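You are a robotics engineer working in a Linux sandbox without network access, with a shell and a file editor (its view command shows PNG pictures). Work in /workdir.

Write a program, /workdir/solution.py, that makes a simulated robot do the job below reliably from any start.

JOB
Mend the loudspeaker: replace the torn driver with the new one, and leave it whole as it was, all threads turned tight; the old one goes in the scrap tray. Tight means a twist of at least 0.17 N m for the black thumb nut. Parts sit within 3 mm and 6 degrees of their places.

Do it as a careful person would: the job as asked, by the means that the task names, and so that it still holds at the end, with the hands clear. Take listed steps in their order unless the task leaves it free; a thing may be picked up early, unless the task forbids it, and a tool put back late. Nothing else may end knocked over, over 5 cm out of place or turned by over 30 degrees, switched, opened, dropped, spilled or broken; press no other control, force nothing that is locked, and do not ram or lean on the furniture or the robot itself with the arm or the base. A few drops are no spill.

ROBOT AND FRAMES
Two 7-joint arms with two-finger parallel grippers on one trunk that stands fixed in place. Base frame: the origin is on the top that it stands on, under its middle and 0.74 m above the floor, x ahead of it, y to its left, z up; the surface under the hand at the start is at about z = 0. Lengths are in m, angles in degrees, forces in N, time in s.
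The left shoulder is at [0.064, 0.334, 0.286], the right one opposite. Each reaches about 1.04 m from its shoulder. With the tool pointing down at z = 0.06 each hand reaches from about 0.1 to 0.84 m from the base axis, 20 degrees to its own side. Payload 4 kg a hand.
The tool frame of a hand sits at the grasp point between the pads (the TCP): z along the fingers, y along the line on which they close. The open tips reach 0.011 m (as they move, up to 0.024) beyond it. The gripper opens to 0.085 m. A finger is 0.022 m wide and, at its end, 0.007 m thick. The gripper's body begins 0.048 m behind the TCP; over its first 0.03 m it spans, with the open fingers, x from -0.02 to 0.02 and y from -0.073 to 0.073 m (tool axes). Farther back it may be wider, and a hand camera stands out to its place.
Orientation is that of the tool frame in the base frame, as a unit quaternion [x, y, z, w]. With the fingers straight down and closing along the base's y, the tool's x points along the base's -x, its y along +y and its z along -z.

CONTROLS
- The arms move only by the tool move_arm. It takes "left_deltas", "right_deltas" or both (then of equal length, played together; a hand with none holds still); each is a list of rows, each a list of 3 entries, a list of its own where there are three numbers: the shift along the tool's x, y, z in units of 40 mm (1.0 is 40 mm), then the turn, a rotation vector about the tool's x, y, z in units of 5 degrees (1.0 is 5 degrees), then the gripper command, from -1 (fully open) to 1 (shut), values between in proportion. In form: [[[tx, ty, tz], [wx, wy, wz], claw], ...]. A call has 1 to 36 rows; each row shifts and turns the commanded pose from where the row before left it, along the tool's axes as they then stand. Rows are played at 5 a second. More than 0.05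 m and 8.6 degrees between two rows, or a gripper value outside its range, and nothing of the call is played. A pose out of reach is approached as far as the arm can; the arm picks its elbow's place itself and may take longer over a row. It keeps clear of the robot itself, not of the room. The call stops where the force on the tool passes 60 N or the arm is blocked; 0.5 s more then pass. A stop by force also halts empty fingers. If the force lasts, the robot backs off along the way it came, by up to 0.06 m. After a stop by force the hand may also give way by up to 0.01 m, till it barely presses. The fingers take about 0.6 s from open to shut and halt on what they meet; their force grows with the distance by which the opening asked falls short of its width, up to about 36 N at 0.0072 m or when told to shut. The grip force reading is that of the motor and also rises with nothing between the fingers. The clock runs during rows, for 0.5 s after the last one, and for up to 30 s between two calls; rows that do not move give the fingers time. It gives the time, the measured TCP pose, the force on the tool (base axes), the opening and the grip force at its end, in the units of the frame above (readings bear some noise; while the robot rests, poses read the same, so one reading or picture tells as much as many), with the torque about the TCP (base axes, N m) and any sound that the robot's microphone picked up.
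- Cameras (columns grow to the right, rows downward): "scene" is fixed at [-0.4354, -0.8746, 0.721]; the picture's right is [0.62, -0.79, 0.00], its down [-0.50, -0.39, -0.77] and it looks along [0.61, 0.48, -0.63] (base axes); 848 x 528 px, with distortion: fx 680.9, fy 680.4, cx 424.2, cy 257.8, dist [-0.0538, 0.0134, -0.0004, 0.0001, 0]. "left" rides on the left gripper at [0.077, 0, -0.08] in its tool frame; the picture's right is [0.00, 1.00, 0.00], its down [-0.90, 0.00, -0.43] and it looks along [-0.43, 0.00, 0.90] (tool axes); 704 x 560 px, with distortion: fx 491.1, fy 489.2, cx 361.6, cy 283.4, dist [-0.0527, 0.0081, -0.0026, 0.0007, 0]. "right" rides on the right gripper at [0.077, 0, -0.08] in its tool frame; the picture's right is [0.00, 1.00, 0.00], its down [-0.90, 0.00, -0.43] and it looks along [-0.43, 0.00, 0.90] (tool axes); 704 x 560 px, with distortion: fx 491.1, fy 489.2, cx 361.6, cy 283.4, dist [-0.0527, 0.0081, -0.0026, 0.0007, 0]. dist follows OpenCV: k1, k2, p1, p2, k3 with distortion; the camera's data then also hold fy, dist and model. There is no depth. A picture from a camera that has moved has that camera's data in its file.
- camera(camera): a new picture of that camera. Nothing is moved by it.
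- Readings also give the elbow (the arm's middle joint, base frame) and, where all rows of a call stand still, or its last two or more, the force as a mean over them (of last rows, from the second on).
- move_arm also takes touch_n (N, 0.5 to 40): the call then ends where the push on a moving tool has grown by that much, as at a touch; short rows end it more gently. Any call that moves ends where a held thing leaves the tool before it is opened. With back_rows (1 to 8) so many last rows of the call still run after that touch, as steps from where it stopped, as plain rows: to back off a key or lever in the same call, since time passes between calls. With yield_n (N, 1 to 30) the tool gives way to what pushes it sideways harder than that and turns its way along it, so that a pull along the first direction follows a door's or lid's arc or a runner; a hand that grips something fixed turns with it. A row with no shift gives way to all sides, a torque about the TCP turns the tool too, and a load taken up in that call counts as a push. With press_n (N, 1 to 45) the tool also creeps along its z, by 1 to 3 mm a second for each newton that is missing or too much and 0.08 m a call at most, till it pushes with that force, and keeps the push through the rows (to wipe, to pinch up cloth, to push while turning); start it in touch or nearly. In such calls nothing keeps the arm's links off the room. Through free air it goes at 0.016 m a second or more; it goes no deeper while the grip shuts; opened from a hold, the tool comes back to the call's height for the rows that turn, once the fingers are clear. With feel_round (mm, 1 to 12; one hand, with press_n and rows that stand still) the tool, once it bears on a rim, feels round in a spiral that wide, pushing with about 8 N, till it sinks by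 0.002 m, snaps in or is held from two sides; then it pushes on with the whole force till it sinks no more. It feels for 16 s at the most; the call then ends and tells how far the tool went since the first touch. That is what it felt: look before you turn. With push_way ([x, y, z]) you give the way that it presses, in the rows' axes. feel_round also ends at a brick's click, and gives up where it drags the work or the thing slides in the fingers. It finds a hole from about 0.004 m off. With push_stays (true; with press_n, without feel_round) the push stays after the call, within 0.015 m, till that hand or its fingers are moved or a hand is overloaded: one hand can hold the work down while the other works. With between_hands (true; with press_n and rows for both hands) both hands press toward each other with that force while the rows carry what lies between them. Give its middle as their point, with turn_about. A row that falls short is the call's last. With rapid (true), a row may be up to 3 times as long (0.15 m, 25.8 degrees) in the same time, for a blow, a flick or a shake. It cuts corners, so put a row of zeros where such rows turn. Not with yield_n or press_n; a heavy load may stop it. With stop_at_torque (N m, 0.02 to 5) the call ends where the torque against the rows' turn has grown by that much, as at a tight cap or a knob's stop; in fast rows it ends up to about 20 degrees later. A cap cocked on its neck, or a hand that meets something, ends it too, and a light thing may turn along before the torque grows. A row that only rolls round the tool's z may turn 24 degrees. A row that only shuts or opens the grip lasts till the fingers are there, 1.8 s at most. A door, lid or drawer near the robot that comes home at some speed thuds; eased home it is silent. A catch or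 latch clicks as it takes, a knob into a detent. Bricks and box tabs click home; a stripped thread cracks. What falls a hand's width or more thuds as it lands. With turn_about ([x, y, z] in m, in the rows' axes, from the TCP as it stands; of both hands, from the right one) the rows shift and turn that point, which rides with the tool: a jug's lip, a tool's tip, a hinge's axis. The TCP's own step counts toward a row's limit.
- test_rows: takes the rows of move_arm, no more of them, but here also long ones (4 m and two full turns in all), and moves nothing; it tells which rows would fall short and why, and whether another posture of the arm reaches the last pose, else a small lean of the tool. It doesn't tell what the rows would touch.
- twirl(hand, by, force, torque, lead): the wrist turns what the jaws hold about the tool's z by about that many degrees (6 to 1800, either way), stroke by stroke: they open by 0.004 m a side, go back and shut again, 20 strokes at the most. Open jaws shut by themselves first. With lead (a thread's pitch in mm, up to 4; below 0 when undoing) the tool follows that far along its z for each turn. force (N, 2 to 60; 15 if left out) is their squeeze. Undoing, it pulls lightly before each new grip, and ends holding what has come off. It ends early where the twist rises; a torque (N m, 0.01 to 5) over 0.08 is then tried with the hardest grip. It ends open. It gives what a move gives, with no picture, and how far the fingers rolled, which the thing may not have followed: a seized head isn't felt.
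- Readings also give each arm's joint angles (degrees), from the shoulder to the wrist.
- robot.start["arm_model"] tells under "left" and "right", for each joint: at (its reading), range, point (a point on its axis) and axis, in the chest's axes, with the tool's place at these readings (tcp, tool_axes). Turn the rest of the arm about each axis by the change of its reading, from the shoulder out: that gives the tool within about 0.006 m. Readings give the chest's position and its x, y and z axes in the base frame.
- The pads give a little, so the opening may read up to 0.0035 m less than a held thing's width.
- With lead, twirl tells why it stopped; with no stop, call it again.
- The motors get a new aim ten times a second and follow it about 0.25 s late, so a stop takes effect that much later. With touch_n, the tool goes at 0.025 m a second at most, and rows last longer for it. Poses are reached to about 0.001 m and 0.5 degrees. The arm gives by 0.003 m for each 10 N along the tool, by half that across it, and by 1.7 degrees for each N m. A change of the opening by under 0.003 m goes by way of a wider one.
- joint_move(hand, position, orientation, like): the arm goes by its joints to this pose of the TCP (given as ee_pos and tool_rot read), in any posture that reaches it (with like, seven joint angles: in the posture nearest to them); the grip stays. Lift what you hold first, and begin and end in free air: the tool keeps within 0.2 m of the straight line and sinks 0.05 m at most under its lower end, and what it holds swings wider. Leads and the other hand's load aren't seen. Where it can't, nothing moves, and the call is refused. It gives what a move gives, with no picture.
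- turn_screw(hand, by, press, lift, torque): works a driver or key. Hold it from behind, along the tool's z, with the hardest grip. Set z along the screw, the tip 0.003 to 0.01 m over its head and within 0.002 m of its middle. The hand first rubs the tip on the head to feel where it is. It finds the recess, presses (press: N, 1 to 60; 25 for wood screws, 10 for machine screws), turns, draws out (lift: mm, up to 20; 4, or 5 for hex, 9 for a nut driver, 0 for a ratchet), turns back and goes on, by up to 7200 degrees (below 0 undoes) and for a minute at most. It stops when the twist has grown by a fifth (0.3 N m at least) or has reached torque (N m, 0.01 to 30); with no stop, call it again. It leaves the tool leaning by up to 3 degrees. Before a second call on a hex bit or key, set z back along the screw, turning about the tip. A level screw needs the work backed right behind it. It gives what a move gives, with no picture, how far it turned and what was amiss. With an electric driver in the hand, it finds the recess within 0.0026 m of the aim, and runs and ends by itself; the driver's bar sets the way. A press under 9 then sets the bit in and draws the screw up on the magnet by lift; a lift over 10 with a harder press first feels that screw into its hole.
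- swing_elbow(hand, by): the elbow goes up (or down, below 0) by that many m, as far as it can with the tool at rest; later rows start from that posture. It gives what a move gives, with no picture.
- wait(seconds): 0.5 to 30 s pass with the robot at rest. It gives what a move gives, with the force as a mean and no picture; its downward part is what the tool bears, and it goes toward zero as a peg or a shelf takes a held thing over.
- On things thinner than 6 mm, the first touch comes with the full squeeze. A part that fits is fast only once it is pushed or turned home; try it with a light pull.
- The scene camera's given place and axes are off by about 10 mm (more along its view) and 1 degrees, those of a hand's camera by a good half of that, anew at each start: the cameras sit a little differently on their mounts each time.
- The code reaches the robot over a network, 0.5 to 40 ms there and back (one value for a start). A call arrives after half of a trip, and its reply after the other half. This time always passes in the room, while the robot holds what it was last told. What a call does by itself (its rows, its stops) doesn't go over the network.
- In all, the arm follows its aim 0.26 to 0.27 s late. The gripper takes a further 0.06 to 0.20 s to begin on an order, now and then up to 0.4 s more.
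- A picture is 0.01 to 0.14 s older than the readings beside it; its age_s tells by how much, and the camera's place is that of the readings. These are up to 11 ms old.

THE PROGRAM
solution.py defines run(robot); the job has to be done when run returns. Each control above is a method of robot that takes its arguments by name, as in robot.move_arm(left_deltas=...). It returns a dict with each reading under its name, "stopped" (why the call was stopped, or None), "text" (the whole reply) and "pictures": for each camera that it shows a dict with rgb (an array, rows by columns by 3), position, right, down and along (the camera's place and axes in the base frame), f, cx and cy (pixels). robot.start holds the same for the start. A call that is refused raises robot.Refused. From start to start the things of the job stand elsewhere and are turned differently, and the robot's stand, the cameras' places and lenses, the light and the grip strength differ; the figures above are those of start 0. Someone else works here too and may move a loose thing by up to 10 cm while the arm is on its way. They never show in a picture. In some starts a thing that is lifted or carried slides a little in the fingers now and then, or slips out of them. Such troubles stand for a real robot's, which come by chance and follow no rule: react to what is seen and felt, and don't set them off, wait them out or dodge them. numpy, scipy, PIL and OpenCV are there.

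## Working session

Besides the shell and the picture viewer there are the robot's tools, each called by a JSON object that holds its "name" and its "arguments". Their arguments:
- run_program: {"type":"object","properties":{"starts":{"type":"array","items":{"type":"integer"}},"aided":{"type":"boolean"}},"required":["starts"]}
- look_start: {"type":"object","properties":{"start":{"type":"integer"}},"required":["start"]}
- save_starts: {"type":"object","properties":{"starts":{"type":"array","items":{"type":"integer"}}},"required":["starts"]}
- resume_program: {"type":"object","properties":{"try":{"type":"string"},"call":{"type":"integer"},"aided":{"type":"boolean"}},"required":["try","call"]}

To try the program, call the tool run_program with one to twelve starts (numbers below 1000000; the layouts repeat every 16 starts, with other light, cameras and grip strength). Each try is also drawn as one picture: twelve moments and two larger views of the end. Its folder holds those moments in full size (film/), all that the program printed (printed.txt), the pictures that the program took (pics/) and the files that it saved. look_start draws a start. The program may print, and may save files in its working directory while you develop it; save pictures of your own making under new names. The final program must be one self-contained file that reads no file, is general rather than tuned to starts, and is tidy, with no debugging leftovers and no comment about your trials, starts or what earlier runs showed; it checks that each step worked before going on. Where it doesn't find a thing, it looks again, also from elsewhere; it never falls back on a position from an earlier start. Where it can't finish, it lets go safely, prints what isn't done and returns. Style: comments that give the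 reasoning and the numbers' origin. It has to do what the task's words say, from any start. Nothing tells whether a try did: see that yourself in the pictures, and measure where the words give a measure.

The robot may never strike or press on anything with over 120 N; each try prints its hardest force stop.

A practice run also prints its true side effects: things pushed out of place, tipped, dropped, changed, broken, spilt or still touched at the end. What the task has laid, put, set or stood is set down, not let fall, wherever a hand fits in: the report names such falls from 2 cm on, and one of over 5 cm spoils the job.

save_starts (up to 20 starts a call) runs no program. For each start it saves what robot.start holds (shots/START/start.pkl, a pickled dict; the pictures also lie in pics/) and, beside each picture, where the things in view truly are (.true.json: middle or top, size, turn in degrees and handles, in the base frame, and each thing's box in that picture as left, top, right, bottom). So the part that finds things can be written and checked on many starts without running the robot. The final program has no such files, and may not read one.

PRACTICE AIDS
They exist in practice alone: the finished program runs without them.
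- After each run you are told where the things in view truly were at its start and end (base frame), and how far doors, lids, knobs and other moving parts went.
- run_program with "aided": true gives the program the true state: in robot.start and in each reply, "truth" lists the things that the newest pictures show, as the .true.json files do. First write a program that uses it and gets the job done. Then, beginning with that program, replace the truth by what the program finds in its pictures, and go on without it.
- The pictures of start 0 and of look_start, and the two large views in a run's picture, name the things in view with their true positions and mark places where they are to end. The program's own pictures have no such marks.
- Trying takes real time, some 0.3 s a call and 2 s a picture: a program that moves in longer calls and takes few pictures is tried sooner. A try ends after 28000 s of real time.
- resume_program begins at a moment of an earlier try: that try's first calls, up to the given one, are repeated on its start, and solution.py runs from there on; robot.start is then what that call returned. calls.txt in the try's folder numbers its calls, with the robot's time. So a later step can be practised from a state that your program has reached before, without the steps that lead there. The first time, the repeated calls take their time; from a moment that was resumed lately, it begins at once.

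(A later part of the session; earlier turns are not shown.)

```bash
cd /workdir; ls; ls dev dev/src; wc dev/src/*; cat dev/build.sh; cat dev/stub.py; cat /tmp/f.sh
```

```text
__pycache__
dev
log.txt
pics
runs
shots
solution.py
start0
dev:
base.py
build.sh
c1.py
e1.py
e2.py
e3.py
e4.py
e5.py
e6.py
e7.py
e8.py
fix14L.npy
holdfit.py
holds.py
kin0.py
lg.sh
lib.py
mapv.py
mont.py
p1.py
p2.py
p3.py
p4.py
pk.py
shw.py
src
src_017
src_018
stub.py
sub.py
v0.py
v1.py

dev/src:
a_head.py
b_vision.py
c_arm.py
d_bench.py
e_pilot.py
f_scout.py
g_job.py
z_dev.py
   197   1173   8516 dev/src/a_head.py
   373   2536  19753 dev/src/b_vision.py
   362   2413  19031 dev/src/c_arm.py
   208   1458  11833 dev/src/d_bench.py
   153    944   7999 dev/src/e_pilot.py
   294   1774  15831 dev/src/f_scout.py
   490   2857  24290 dev/src/g_job.py
   134   1172   9812 dev/src/z_dev.py
  2211  14327 117065 total
#!/bin/sh
# build.sh 'DEV=dict(...)' [extra file]
cd /workdir; cat dev/src/[a-z]_*.py $2 > solution.py; echo "$1" >> solution.py; python3 -m py_compile solution.py
# planner test with a perfect stub robot, things from the truth
exec(open('/workdir/dev/lib.py').read())
import sys
class Stub:
    class Refused(Exception): pass
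    def __init__(s,i):
        s.start=load(f'/workdir/shots/{i}/start.pkl'); s.st=dict(s.start); s.t=0; s.job=None
    def test_rows(s,**k): 
        assert len(list(k.values())[0])<=36
        return {'text':'every row is in reach'}
    def wait(s,seconds): return s.st
    def swing_elbow(s,hand,by): s.st[hand+'_joint angles'][2]=0; return s.st
    def move_arm(s,touch_n=None,stop_at_torque=None,**k):
        (key,rows),=k.items(); side=key[:-7]; p=np.array(s.st[side+'_ee_pos']); R=Rotation.from_quat(s.st[side+'_tool_rot']); s.st['stopped']=None
        arm=[a for a in s.job.arms if a.side==side][0]; assert 1<=len(rows)<=36; s.t+=0.5+0.2*len(rows)
        for sh,tu,c in rows:
            assert length(np.array(sh))*0.04<=0.05 and length(np.array(tu))*5<=8.6,(sh,tu)
            p=p+R.apply(np.array(sh)*0.04); R=R*Rotation.from_rotvec(np.array(tu)*5,degrees=True)
        if touch_n and arm.hold and rows[-1][0][2]>0: p[2]+=0.006; s.st['stopped']='asked line'
        s.st[side+'_wrist_torque']=[0,0,max(0,(25-s.part.undone)*0.006) if hasattr(s,'part') else 0]
        y=bearing(R.as_matrix()[:,1])+90
        s.st[side+"_ee_pos"]=p; s.st[side+"_elbow"]=arm.links(np.r_[p,y,0][None])[0,1]; s.st[side+'_tool_rot']=R.as_quat(); s.st[side+'_gripper_width']=(1-c)/2*0.085 if c<1 else s.part.kind.width
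        q=list(s.st[side+'_joint angles']); q[6]=arm.hand*wrap(y-bearing(p[:2]-arm.column)); s.st[side+'_joint angles']=q
        return s.st
def f(p): return '(%.3f %.3f %.3f y%.0f t%.0f)'%tuple(p)
class J(Job):
    def look(s,arm): return None
    def see_cabinet(s,p): return True
    def see_tray(s,p): return True
    def see_part(s,p,q): return True
    def see_hold(s,a,p): pass
    def calibrate(s,arm): arm.mount+=1e-6
    def aim(s,arm,where,foot,yaw): return foot,yaw
    def shut(s,arm,part): s.robot.part=part; super().shut(arm,part)
    def plan_pick(s,part,where,ch):
        t=time.time(); r=super().plan_pick(part,where,ch); arm,h,take,put,foot=r
        if arm.mount.any(): print('   pick',part.name,where,arm.side,f(take),f(put),'%.1f %.1f'%(s.grips_at(arm,h,part.foot,take[3])[1][0],s.grips_at(arm,h,foot,put[3])[1][0]),'%.1fs'%(time.time()-t))
        return r
    def plan_turning(s,nut,ch):
        arm,h,y,_=r=super().plan_turning(nut,ch)
        if arm.mount.any() and nut.mounted: print('   turn',nut.name,arm.side,'tilt',h.tilt,'%.0f..%.0f'%(y[0],y[-1]),'%.1f'%s.grips_at(arm,h,nut.foot,y)[1].max())
        return r
    def let_go(s,arm,foot,m):
        if not m and arm.hold.part.kind is NUT: print('        parked',foot[:2])
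        super().let_go(arm,foot,m)
    def drive(s,arm,way,onward=()):
        if V>1 or (V and sys._getframe(1).f_code.co_name=='step_aside'): print('        ',sys._getframe(1).f_code.co_name,arm.side,f(way[-1]),'top %.2f'%max(w[2] for w in way))
        super().drive(arm,way,onward)
    def route(s,arm,a,b,o=()):
        try: return super().route(arm,a,b,o)
        except Replan: raise
    def survey(s):
        b=s.bench; T=s.T; c=T['loudspeaker cabinet']
        b.set_cabinet(np.r_[np.array(c['centre'][:2])+spin(c['yaw'])[:2,:2]@[0,0.0067],c['yaw']])
        t=T.get('scrap tray',dict(centre=[0.13,0.17],yaw=40)); b.tray=np.r_[t['centre'][:2],t['yaw']]; b.new.foot=np.r_[T['new driver']['centre'][:2],0]
        l=T.get('loudspeaker leaflet',dict(centre=[-0.2,-0.15],yaw=90)); lp=np.r_[l['centre'][:2],l['yaw']]
        n=heading(s.normal); d=CELLS[...,:2]@n; back=lp[:2]@n+0.12
        ok=(d<back)&(d>back-0.6)&(length(CELLS[...,:2]-b.cabinet[:2])<0.45)&(from_edges(CELLS,lp,np.array([0.21,0.1]))>0)&~b.footprints(0.01)
        b.empty[:]=ok
        fs=[f for f in sorted(glob.glob('/workdir/runs/*/state_01.pkl')) if int(f.split('_start')[1].split('/')[0])%16==s.layout%16]
        if fs:
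            d=pickle.load(open(fs[-1],'rb')); b.empty=np.unpackbits(d['empty'])[:b.empty.size].reshape(b.empty.shape)>0; b.tray=d['bench']['tray']
        b.refresh()
        s.busy=min(s.arms,key=lambda a:length(a.column-b.cabinet[:2])); s.busy.mount+=1e-6
V=int(sys.argv[1])
_r=Arm.refuse
def refuse(s,p,why):
    print("      refuse",s.side,why,f(p[0])); _r(s,p,why)
Arm.refuse=refuse
for i in map(int,sys.argv[2:]):
    r=Stub(i); j=J(r); r.job=j; j.T=truths(i); j.layout=i; j.normal={0:0,5:180,11:180}.get(i,45); print('layout',i); t=time.time(); j.mend(); print('  sim %.0f cpu %.0f'%(r.t,time.time()-t))
grep -v -e 'pick nut' | sed 's/the //g; s/spacer //; s/ in its place/ >seat/; s/ on table/ >table/; s/ in scrap tray/ >tray/; s/ [0-9.]*s$//; s/0\.\([0-9][0-9]\)[0-9]/.\1/g' | cut -c1-150
```

```bash
cd /workdir; cat dev/src/a_head.py dev/src/b_vision.py
```

```text
"""Mend the loudspeaker: swap its torn driver for the new one.

From the bottom up it is made of cabinet, driver, spacer ring, grille and three thumb nuts.
The nuts, the grille and the ring are parked on the table, the torn driver goes into the scrap
tray, and all is put together again round the new driver.

Lengths are in m and angles in degrees, in the robot's base frame. A tool pose is the row
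(x, y, z, yaw, tilt), see down(). The parts' sizes were measured in close-up pictures.
"""
import re
from contextlib import suppress
from dataclasses import dataclass, replace
from functools import cached_property, partial
from itertools import product

import cv2
import numpy as np
from scipy import ndimage
from scipy.optimize import least_squares
from scipy.spatial import cKDTree
from scipy.spatial.transform import Rotation

UP = np.array([0.0, 0.0, 1.0])


class Trouble(Exception):
    """A step did not work; the text says what was seen or felt."""


class Dropped(Trouble):
    """The fingers no longer hold their part."""


class Replan(Trouble):
    """Nothing is amiss, but the plan no longer fits and has to be made anew."""


class NoWay(Trouble):
    """No pose is left that would do."""


# ---------------------------------------------------------------- geometry

def wrap(angle, period=360):
    return (angle + period / 2) % period - period / 2


def length(vectors):
    return np.linalg.norm(vectors, axis=-1)


def heading(angle):
    return np.stack([np.cos(np.radians(angle)), np.sin(np.radians(angle))], -1)


def bearing(vectors):
    return np.degrees(np.arctan2(vectors[..., 1], vectors[..., 0]))


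def spin(yaw):
    return Rotation.from_euler("z", yaw, degrees=True).as_matrix()


def down(yaw, tilt=0.0):
    """Axes of a tool that points down with its camera towards yaw, tilted about the line on
    which the fingers close. Tilted so, the pads still lie flat on an upright round part."""
    angles = np.stack(np.broadcast_arrays(yaw, 180.0, tilt), -1)
    return Rotation.from_euler("ZXY", angles, degrees=True).as_matrix()


def circle(radius, z, at=(0, 0), count=48):
    return np.c_[np.add(at, radius * heading(np.arange(count) * 360 / count)), np.full(count, z)]


def drum(radius, low, high, at=(0, 0)):
    return np.r_[circle(radius, low, at), circle(radius, high, at)]


def block(xs, ys, zs):
    return np.stack(np.meshgrid(xs, ys, zs, indexing="ij"), -1).reshape(-1, 3)


def rounded_box(half, height, radius):
    steps = np.linspace(0, 90, 4)
    corner = np.array([[*np.cos(np.radians(v)) * heading(u), np.sin(np.radians(v))]
                       for u in steps for v in steps])
    corner = corner * radius + np.array([half, half, height / 2]) - radius
    return np.concatenate([corner * s for s in block(*[(-1, 1)] * 3)]) + UP * height / 2


# ---------------------------------------------------------------- the things of the job

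@dataclass(eq=False)
class Outline:
    """An edge that a thing shows: the rim of the union of some convex pieces, or (window) of
    what is seen through all of them. The picture's layer is higher inside if sign is 1,
    lower if it is -1, and either if it is 0."""
    pieces: list
    layer: str
    sign: int
    window: bool = False
    faint: int = 0    # so many of the first pieces hide the others' edge, but show none


@dataclass(eq=False)
class Kind:
    """A sort of part in one way of resting, in a frame with z up at its foot, which is the
    point of the ground under its waist."""
    outlines: list      # what it shows from above
    body: Outline       # all of it, as it shows from any side
    width: float        # of its waist, which is where it is gripped
    waist: float        # height of the waist's middle
    grip: float         # how high above its foot the finger ends grip it
    floor: float        # how low a tilted finger's corner may come there
    seat: float         # height of its foot in the loudspeaker
    entry: float        # height of its foot where it first could catch on the way in
    lean: float = 0.0   # of its axis towards x, if it has fallen over
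    upright: object = None

    def __post_init__(self):
        points = np.concatenate(self.body.pieces)
        self.radius, self.height = length(points[:, :2]).max(), points[:, 2].max()
        self.upright = self.upright or self

    def leaning(self, lean):
        """The same part with some lean; within 10 degrees it stands on its foot or its head."""
        kind, lean = self.upright, 180 if lean > 170 else lean
        if lean < 10:
            return kind
        axes = Rotation.from_euler("y", lean, degrees=True).as_matrix()
        pieces = [(piece - UP * kind.waist) @ axes.T for piece in kind.body.pieces]
        waist = -np.concatenate(pieces)[:, 2].min()
        body = replace(kind.body, pieces=[piece + UP * waist for piece in pieces])
        return replace(kind, outlines=[body], body=body, waist=waist,
                       grip=max(waist - 0.005, 0.003), floor=0.002, lean=lean)

    def righted(self):
        """What one swing of a hand makes of it. No hand swings a part round that stands on its
        head, but let go at a lean of 115 it comes to lie on its side."""
        return self.leaning(0 if self.lean < 95 else max(self.lean - 65, 80))

    def placed(self, axes, foot):
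        return [piece @ axes.T + foot for piece in self.body.pieces]


CABINET_HALF, CABINET_TOP, STUD_TOP = 0.0651, 0.085, 0.102
STUDS = 0.044 * heading(np.array([90, 210, 330]))    # the terminals face the cabinet's -y
BOX = Outline([rounded_box(CABINET_HALF, CABINET_TOP, 0.0042)], "wood", 1)
TERMINALS = block((-0.03, 0.03), (-0.065, -0.085), (0.005, 0.045))
TRAY_HALF, TRAY_RIM, TRAY_FLOOR = np.array([0.07, 0.055]), 0.025, 0.004
TRAY = Outline([np.concatenate([circle(0.010, z, (TRAY_HALF - inset) * s[:2], 16)
                                for z, inset in ((0, 0.015), (TRAY_RIM, 0.010))
                                for s in block((-1, 1), (-1, 1), 0)])], "red", 1)

# The nut's seat is where it rests on the start of its thread; six turns of 1 mm take it home.
# The finger ends grip it 3 mm above the grille's top, over which they sweep as it turns.
NUT_TURNS, PITCH = 6, 0.001
KNOB = Outline([np.r_[circle(0.0081, 0), drum(0.0085, 0.0004, 0.021)], drum(0.0123, 0.021, 0.030)], "light", -1)
NUT = Kind([KNOB], KNOB, width=0.0245, waist=0.0255, grip=0.017, floor=0.017, seat=0.095, entry=STUD_TOP)
# A driver hangs in the cabinet's hole by its rim, which begins 26 mm above its foot.
RIM = np.r_[drum(0.0248, 0.026, 0.0362), circle(0.024, 0.037)]
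MAGNET = drum(0.0168, 0, 0.017)    # it mirrors the table
DRIVER = Kind([Outline([RIM], "light", -1),
               Outline([circle(0.0221, 0.037), circle(0.0204, 0.0319)], "light", 1, True)],
              Outline([MAGNET, np.r_[circle(0.0175, 0.017), circle(0.0205, 0.026)], RIM], "light", -1, faint=1),
              width=0.050, waist=0.031, grip=0.029, floor=0.0282, seat=0.059, entry=CABINET_TOP)
# The ring's lowest 4 mm sit inside the driver's rim: fingers that went lower would take both.
HOOP = np.r_[drum(0.02485, 0.0045, 0.0124), circle(0.02425, 0.013)]
RING = Kind([Outline([HOOP], "ruddy", 1),
             Outline([circle(0.01805, 0.0127), circle(0.0172, 0.0003)], "ruddy", -1, True)],
            Outline([drum(0.0217, 0, 0.0045), HOOP], "ruddy", 1),
            width=0.050, waist=0.0085, grip=0.0057, floor=0.002, seat=0.092, entry=0.096)
# The grille is a cup with three lugs and, on its top, 61 holes in rings of 1, 6, 12, 18, 24.
LUGS = Outline([drum(0.009, 0, 0.004, s) for s in STUDS]
               + [drum(0.033, 0, 0.004), drum(0.0288, 0, 0.024)], "light", 0)
GRILLE = Kind([LUGS], LUGS, width=0.0578, waist=0.014, grip=0.007, floor=0.0062, seat=CABINET_TOP, entry=STUD_TOP)
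DOT_STEP = 0.00504
DOTS = np.concatenate([circle(DOT_STEP * k, GRILLE.height, count=max(1, 6 * k))
                       for k in range(5)]) @ spin(90).T


@dataclass(eq=False)
class Part:
    name: str
    kind: Kind
    socket: np.ndarray          # where its foot belongs, in the cabinet's frame
    mounted: bool = True
    foot: np.ndarray = None     # where it was last seen or set down; None in the hand
    yaw: float = 0.0
    last: np.ndarray = None     # where to begin looking for it if it is lost
    handled: bool = False       # only then may it have fallen
    undone: float = 0.0         # how far a nut has been turned from tight

    def lose(self, last):
        self.mounted, self.foot, self.last = False, None, last


# ---------------------------------------------------------------- pictures

class Picture:
    """A picture with its camera. mount is the correction of a hand camera's seat: a shift
    and a rotation vector (radians) in the camera's axes."""

    def __init__(self, data, mount=np.zeros(6)):
        self.data = data
        self.size = np.array(data["rgb"].shape[1::-1])
        self.focal = np.array([data["f"], data.get("fy", data["f"])])
        self.middle = np.array([data["cx"], data["cy"]])
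        self.dist = np.array(data.get("dist", np.zeros(5)), float)
        self.hidden = np.zeros(data["rgb"].shape[:2], np.uint8)
        self.remount(mount)

    def remount(self, mount):
        given = Rotation.from_matrix(np.c_[self.data["right"], self.data["down"], self.data["along"]])
        self.place = np.array(self.data["position"]) + given.apply(mount[:3])
        self.axes = (given * Rotation.from_rotvec(mount[3:])).as_matrix()

    def ideal(self, points):
        """Where points would show without the lens's distortion, in focal lengths."""
        seen = (points - self.place) @ self.axes
        return seen[..., :2] / np.maximum(seen[..., 2:], 0.005)

    def pixel(self, points):
        x, y = np.moveaxis(self.ideal(points), -1, 0)
        k1, k2, p1, p2, k3 = self.dist
        r = np.minimum(x * x + y * y, 2)
        gain = 1 + r * (k1 + r * (k2 + r * k3))
        return self.middle + self.focal * np.stack(
            [x * gain + 2 * p1 * x * y + p2 * (r + 2 * x * x),
             y * gain + p1 * (r + 2 * y * y) + 2 * p2 * x * y], -1)

    def rays(self, pixels):
        matrix = np.r_[np.c_[np.diag(self.focal), self.middle], [UP]]
        ideal = cv2.undistortPoints(np.reshape(pixels, (-1, 1, 2)), matrix, self.dist)[:, 0]
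        return np.c_[ideal, np.ones(len(ideal))] @ self.axes.T

    def sample(self, image, points, outside=0.0):
        """The image's values where points show, and outside where they are not in view."""
        pixels = np.rint(self.pixel(points))
        inside = ((pixels >= 3) & (pixels < self.size - 3)).all(-1)
        column, row = np.moveaxis(np.clip(pixels, 0, self.size - 1).astype(int), -1, 0)
        return np.where(inside & (self.hidden[row, column] == 0), image[row, column], outside)

    def shows(self, points):
        return self.sample(self.hidden, points, 1) == 0

    def cover(self, pieces):
        """The pixels taken up by convex pieces, with a seam of 3 px for blur."""
        mask = np.zeros_like(self.hidden)
        for piece in pieces:
            ahead = piece[(piece - self.place) @ self.axes[:, 2] > 0.01]
            if len(ahead):
                corners = np.clip(self.pixel(ahead), -5000, 5000).astype(np.int32)
                cv2.fillConvexPoly(mask, cv2.convexHull(corners), 1)
        return cv2.dilate(mask, np.ones((7, 7), np.uint8))

    @cached_property
    def layers(self):
        """Ratios of colours, which shade and exposure leave alone, and the brightness. Blur
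        shifts an edge in a ratio, but not in light and ruddy, which share a smooth scale."""
        r, g, b = cv2.split(cv2.GaussianBlur(self.data["rgb"].astype(np.float32), (0, 0), 0.8))
        grey = (r + g + b) / 3
        scale = cv2.GaussianBlur(grey, (0, 0), 8) + 10
        warm, red = (r - b) / (r + b + 20), (r - g) / (r + g + 20)
        return {"warm": warm, "red": red, "grey": grey,
                "wood": warm - 3 * np.maximum(red - 0.5 * warm - 0.04, 0),    # warm, but not red
                "light": grey / scale, "ruddy": (r - 1.3 * g) / scale}

    # Under any of the lights, (warm, red) is about (0.35, 0.14) for the cabinet's wood,
    # (0.5, 0.08) for the new cone and (0.58, 0.53) for tray and ring; greys stay under 0.15.
    @cached_property
    def wood(self):
        warm, red = self.layers["warm"], self.layers["red"]
        return (warm > 0.2) & (red > 0.27 * warm) & (red < 0.62 * warm)

    @cached_property
    def yellow(self):
        return (self.layers["warm"] > 0.33) & (self.layers["red"] < 0.29 * self.layers["warm"])

    @cached_property
    def red(self):
        return self.layers["red"] > 0.33

    def darkness(self, span):
        """How much darker a pixel is than what lies round it, for spots under span px."""
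        grey = self.layers["grey"]
        return 1 - grey / (2 + cv2.morphologyEx(grey, cv2.MORPH_CLOSE, np.ones((span, span), np.uint8)))

    @cached_property
    def dots(self):
        """The middles of all small, dark, roundish spots."""
        _, _, stats, middles = cv2.connectedComponentsWithStats((self.darkness(23) > 0.35).astype(np.uint8))
        area = stats[:, cv2.CC_STAT_AREA]
        box = stats[:, cv2.CC_STAT_WIDTH] * stats[:, cv2.CC_STAT_HEIGHT]
        return middles[(area > 8) & (area < 350) & (area > 0.6 * box)]

    @cached_property
    def smooth(self):
        """Pixels without pattern or edge: the table has neither, floor and print have."""
        rough = cv2.GaussianBlur(np.abs(cv2.Laplacian(self.layers["light"], -1, ksize=3)), (0, 0), 2)
        return rough < max(0.05, 2 * np.percentile(rough, 20))

    @cached_property
    def tone(self):
        return cv2.GaussianBlur(self.layers["warm"], (0, 0), 2)

    def table(self, tone):
        """Pixels of bare table, whose warmth in this camera is tone. Paper, wall and robot
        are warmer by about 0.06; shadows take away less than half of the light."""
        mask = self.smooth & (np.abs(self.tone - tone) < 0.032) & (self.hidden == 0)
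        if not mask.any():
            return mask
        shade = self.layers["grey"] / np.median(self.layers["grey"][mask])
        return mask & (shade > 0.55) & (shade < 1.5)


def table_tone(pictures, probes):
    """The table's warmth, from probes most of which lie on it. It is the bluest thing there."""
    values = np.concatenate([p.sample(np.where(p.smooth & (p.layers["grey"] > 45), p.tone, np.nan),
                                      probes, np.nan) for p in pictures])
    values = values[values < 0.15]
    if len(values) < 20:
        return None
    return np.median(values[np.abs(values - np.percentile(values, 20)) < 0.025])


def silhouette(picture, piece):
    """A convex piece's rim as the camera sees it: its corners, those that follow them, and
    the outward normals in the picture."""
    ideal = picture.ideal(piece)
    first = cv2.convexHull(ideal.astype(np.float32), returnPoints=False)[:, 0]
    second = np.roll(first, -1)
    along = ideal[second] - ideal[first]
    return first, second, along[:, ::-1] * (1, -1) / (length(along)[:, None] + 1e-12)


def rim_points(picture, outline, axes, foot):
    """Points on an outline, 4 px apart, in the thing's frame, with their normals."""
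    placed = [piece @ axes.T + foot for piece in outline.pieces]
    rims = [silhouette(picture, piece) for piece in placed]
    points, normals = [], []
    for own, (first, second, normal) in list(enumerate(rims))[outline.faint:]:
        ideal = picture.ideal(placed[own])
        run = np.r_[0, np.cumsum(length(ideal[second] - ideal[first]) * picture.focal[0] + 1e-9)]
        marks = np.arange(0, run[-1], max(4, run[-1] / 400))
        side = np.searchsorted(run, marks, "right") - 1
        part = ((marks - run[side]) / np.diff(run)[side])[:, None]
        local = outline.pieces[own][first[side]] * (1 - part) + outline.pieces[own][second[side]] * part
        seen = picture.ideal(local @ axes.T + foot)
        keep = np.ones(len(local), bool)
        for other, (corners, _, outward) in enumerate(rims):
            if other != own:
                beyond = ((seen[:, None] - picture.ideal(placed[other][corners])) * outward).sum(-1)
                beyond = beyond.max(1) * picture.focal[0]
                keep &= beyond < -1 if outline.window else beyond > 1
        points.append(local[keep])
        normals.append(normal[side][keep])
    return np.concatenate(points), np.concatenate(normals)


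def edge_offsets(picture, outline, pixels, normals, reach):
    """How far out along each normal the picture has its edge (px); nan where it has none."""
    if not len(pixels):
        return np.zeros(0)
    steps = np.arange(-reach - 3, reach + 3.1, 0.5)
    lines = (pixels[:, None] + normals[:, None] * steps[:, None]).astype(np.float32)
    values = cv2.remap(picture.layers[outline.layer], lines[..., 0], lines[..., 1],
                       cv2.INTER_LINEAR, borderMode=cv2.BORDER_REPLICATE)
    fall = -2 * ndimage.gaussian_filter1d(values, 1.5, axis=1, order=1)
    fall = outline.sign * fall if outline.sign else np.abs(fall)
    peak = (fall >= np.roll(fall, 1, 1)) & (fall >= np.roll(fall, -1, 1)) & (np.abs(steps) <= reach)
    # Of two edges the nearer one is liked better. Grain alone stays under 0.015 a pixel.
    merit = np.where(peak & (fall > 0.018), fall * (1 - 0.4 * (steps / reach) ** 2), 0)
    best = np.clip(merit.argmax(1), 1, len(steps) - 2)
    before, at, after = (fall[np.arange(len(best)), best + k] for k in (-1, 0, 1))
    offsets = steps[best] + 0.25 * (before - after) / np.minimum(before - 2 * at + after, -1e-9)
    return np.where(merit.max(1) > 0, offsets, np.nan)


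FITS = 0.65    # a part's outlines have a share of about 0.95 on it, and under 0.5 elsewhere


def fit(pictures, outlines, place, guess, leeway, reach=14):
    """Lay outlines onto the edges of some pictures. place(values) gives the thing's axes and
    foot; the values stay within about leeway of guess. Returns them and the share of an
    outline's visible points that lie on an edge (0 if hardly any are visible), as a mean."""
    guess, leeway = np.array(guess, float), np.array(leeway, float)
    scaled, units = np.zeros(len(guess)), np.eye(len(guess))

    def measure(span):
        (axes, foot), *nudged = (place(guess + (scaled + nudge) * leeway) for nudge in (0, *(0.01 * units)))
        for picture, outline in product(pictures, outlines):
            points, normals = rim_points(picture, outline, axes, foot)
            visible = picture.shows(points @ axes.T + foot)
            points, normals = points[visible], normals[visible]
            pixels = picture.pixel(points @ axes.T + foot)
            slope = [((picture.pixel(points @ a.T + f) - pixels) * normals).sum(1) / 0.01 for a, f in nudged]
            yield np.transpose(slope), edge_offsets(picture, outline, pixels, normals, span)

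    for span in (reach, reach, reach / 2, 4, 3):
        slope, offsets = map(np.concatenate, zip(*measure(span)))
        slope, offsets = slope[~np.isnan(offsets)], offsets[~np.isnan(offsets)]
        step = np.zeros(len(guess))
        for scale in np.geomspace(span, span / 4, 5):    # points far off the rest fade out
            weight = 1 / (1 + ((offsets - slope @ step) / scale) ** 2) ** 2
            step = np.linalg.solve((slope.T * weight) @ slope + units, (slope.T * weight) @ offsets - scaled)
        scaled = scaled + step
    shares = [np.mean(np.abs(offsets) < 1.5) if len(offsets) > 5 else 0.0 for _, offsets in measure(3)]
    return guess + scaled * leeway, np.mean(shares)


def standing(z):
    """place() for an upright thing with its foot at height z; the values are x, y, and if
    wanted the yaw and a rise."""
    return lambda values: (spin(sum(values[2:3])), np.array([*values[:2], z + sum(values[3:])]))


def match_dots(picture, axes, foot, reach):
    """Find the grille's holes within reach of where a pose has them. Returns the grille's
    shift and turn in that pose's frame, and the matched DOTS with their pixels; or None."""
    if len(picture.dots) < 30:
        return None
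    eye, rays = (picture.place - foot) @ axes, picture.rays(picture.dots) @ axes
    spots = (eye + rays * (GRILLE.height - eye[2]) / rays[:, 2:])[:, :2]
    tree, best = cKDTree(spots), None
    pattern = np.c_[DOTS[:, :2], np.ones(len(DOTS))]
    crowded = tree.query_ball_point(spots, 4.6 * DOT_STEP, return_length=True) >= 30
    # Any hole may pass for the middle one, so the true middle must get its chance to outdo it.
    for middle in spots[crowded & (length(spots) < reach + 4 * DOT_STEP)]:
        # Round the middle hole lies a hexagon, which gives the scale and the turn.
        gaps, nearest = tree.query(middle, 7)
        six = np.exp(6j * np.radians(bearing(spots[nearest[1:]] - middle))).sum()
        turn, scale = np.degrees(np.angle(six)) / 6 - 30, gaps[1:].mean() / DOT_STEP
        turn = wrap(turn, 60)
        if not 0.8 < scale < 1.2:
            continue
        mapping = np.r_[scale * spin(turn)[:2, :2].T, [middle]]
        for count in (19, 37, 61, 61):
            gaps, nearest = tree.query(pattern[:count] @ mapping)
            hit = np.flatnonzero(gaps < 0.0011)
            if len(hit) < 10:
                break
            mapping = np.linalg.lstsq(pattern[hit], spots[nearest[hit]], rcond=None)[0]
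        if len(hit) >= (34 if best is None else len(best[2]) + 1):
            best = middle, turn, DOTS[hit], picture.dots[nearest[hit]]
    return best if best is not None and length(best[0]) < reach else None


def fit_dots(picture, place, guess, leeway, points, pixels):
    def errors(scaled):
        axes, foot = place(guess + scaled * leeway)
        return np.r_[(picture.pixel(points @ axes.T + foot) - pixels).ravel(), scaled]
    return guess + least_squares(errors, np.zeros(len(guess)), loss="soft_l1").x * leeway


def peaks(grid, rich, size, least):
    """The places of a grid, size apart and the best first, at which rich is over least."""
    found = []
    while rich.max() > least and len(found) < 12:
        apart = length(grid - grid[rich.argmax()])
        found.append(grid[(apart < 0.7 * size) & (rich > 0.9 * rich.max())].mean(0))
        rich = rich * (apart >= size)
    return found


def seeds(picture, image, z, size, near, reach, least, allowed=lambda points: True):
    """Places within reach of near where a patch of that size at height z is rich in image."""
    line = np.arange(-reach - size, reach + size, size / 6)
    grid = block(near[0] + line, near[1] + line, z)
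    rich = ndimage.uniform_filter(picture.sample(image, grid).reshape(len(line), -1), 5).ravel()
    rich *= (length(grid[:, :2] - near[:2]) < reach) * allowed(grid)
    return [spot[:2] for spot in peaks(grid, rich, size, least)]


def beside(picture, outline, axes, foot, distance):
    """Points that show that far outside an outline (inside, if distance is below 0)."""
    points, normals = rim_points(picture, outline, axes, foot)
    keep = slice(None, None, max(1, len(points) // 40))
    return points[keep] @ axes.T + foot + distance * normals[keep] @ picture.axes[:, :2].T


def find_boxes(picture, outline, colour, table, near, reach, period):
    """Cabinets or trays within reach of near, as (score, (x, y, yaw)), the best first. The
    colour must fill the outline, and round it must be table: that rules out the leaflet's
    drawings and the wooden table next door. period is the shape's symmetry."""
    found = []
    shifts = block(*[np.arange(-0.06, 0.061, 0.006)] * 2, 0)[:, None]
    around = table.astype(np.float32) - colour
    for seed in seeds(picture, colour, 0.7 * outline.pieces[0][:, 2].max(), 0.1, near, reach, 0.25):
        best = (0, None)
        seam = max(0.011, 9 * length(picture.place - np.r_[seed, 0]) / picture.focal[0])
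        for yaw in range(0, period, 10):
            inner, outer = (beside(picture, outline, spin(yaw), np.r_[seed, 0], d) for d in (-0.007, seam))
            score = (np.maximum(picture.sample(around, outer + shifts, 0.3).mean(1), 0)
                     * picture.sample(colour, inner + shifts, 0.3).mean(1))
            if score.max() > best[0]:
                best = score.max(), np.r_[seed + shifts[score.argmax(), 0, :2], yaw]
        if best[0] > 0.2:
            found.append(best)
    found.sort(key=lambda item: -item[0])
    return [(score, pose) for k, (score, pose) in enumerate(found)
            if all(length(pose[:2] - other[:2]) > 0.12 for _, other in found[:k])]


def yellow_cones(picture, table, near, reach):
    """Feet of what may be the new driver; unlike those in the leaflet it has table round it."""
    return [np.r_[spot, 0] for spot in seeds(picture, picture.yellow, 0.032, 0.036, near, reach, 0.3)
            if picture.sample(table, circle(0.055, 0, spot), 0.5).mean() > 0.3]


def fit_part(picture, kind, foot, yaw=0.0, reach=14):
    """The foot and yaw of a part close to foot and yaw, and how well it fits there (to 1)."""
    if kind is GRILLE:
        match = match_dots(picture, spin(yaw), foot, reach * 0.0006)
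        if match is None:
            return foot, yaw, 0.0
        guess = np.r_[foot[:2] + spin(yaw)[:2, :2] @ match[0], yaw + match[1]]
        values = fit_dots(picture, standing(foot[2]), guess, np.array([0.01, 0.01, 10]), *match[2:])
        # The holes repeat every 60 degrees and the lugs every 120: see which way these lie.
        turns = (0, -60 * np.sign(match[1] or 1))
        lugs = [fit([picture], [LUGS], standing(foot[2]), values + (0, 0, turn), (1e-5, 1e-5, 0.01), 4)[1]
                for turn in turns]
        return np.r_[values[:2], foot[2]], values[2] + turns[int(lugs[1] > lugs[0] + 0.08)], 1.0
    values, share = fit([picture], kind.outlines, standing(foot[2]), np.r_[foot[:2], yaw],
                        (0.01, 0.01, 20 if kind.lean % 180 else 1e-6), reach)
    return np.r_[values[:2], foot[2]], values[2], share


def sightings(pictures, images, size, spot):
    """Points near spot, at any height up to the nuts' tops, where pictures from different
    sides agree that a thing of that size is rich in their images."""
    line = np.arange(-0.045, 0.046, 0.003)
    grid = block(spot[0] + line, spot[1] + line, np.arange(0.006, 0.14, 0.004))
    votes = []
    for picture, image in zip(pictures, images):
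        pixels = int(0.9 * size * picture.focal[0] / length(picture.place - spot))
        votes.append(picture.sample(cv2.blur(image.astype(np.float32), (pixels, pixels)), grid, 0.2))
    return peaks(grid, np.mean(votes, 0), size, 0.25)[:2]


def tumbling(start, middle):
    """place() for a round part whose axis is near the z of the rotation start. The values are
    the place of the point of that axis at height middle, and a rotation vector."""
    def place(values):
        axes = (start * Rotation.from_rotvec(values[3:], degrees=True)).as_matrix()
        return axes, values[:3] - axes @ UP * middle
    return place


def fit_fallen(pictures, kind, point):
    """The ways in which a part may rest about some point, each as its foot, its yaw, how well
    it fits, and its kind."""
    if kind is GRILLE:    # the spacing of its holes tells how high it lies; it is too flat to lean much
        for picture in pictures:
            match = match_dots(picture, np.eye(3), point - UP * kind.waist, 0.05)
            if match is not None:
                guess = np.r_[point + np.r_[match[0], 0], 0, 0, match[1]]
                values = fit_dots(picture, tumbling(Rotation.identity(), kind.waist), guess,
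                                  np.array([0.03, 0.03, 0.03, 5, 5, 10]), *match[2:])
                yield *fit_part(picture, kind, values[:3] - UP * kind.waist, values[5]), kind
        return
    middle = np.concatenate(kind.body.pieces[kind.body.faint:])[:, 2].mean()
    for angles in [(0, 0), (0, 180), *product(range(0, 360, 45), (45, 90, 135))]:
        place = tumbling(Rotation.from_euler("ZY", angles, degrees=True), middle)
        values, share = fit(pictures, [kind.body], place, np.r_[point, 0, 0, 0], (0.01, 0.01, 0.01, 25, 25, 1e-6))
        axes, foot = place(values)
        rest = kind.leaning(np.degrees(np.arccos(np.clip(axes[2, 2], -1, 1))))
        yield foot + axes[:, 2] * kind.waist - UP * rest.waist, bearing(axes[:, 2]), share, rest
```

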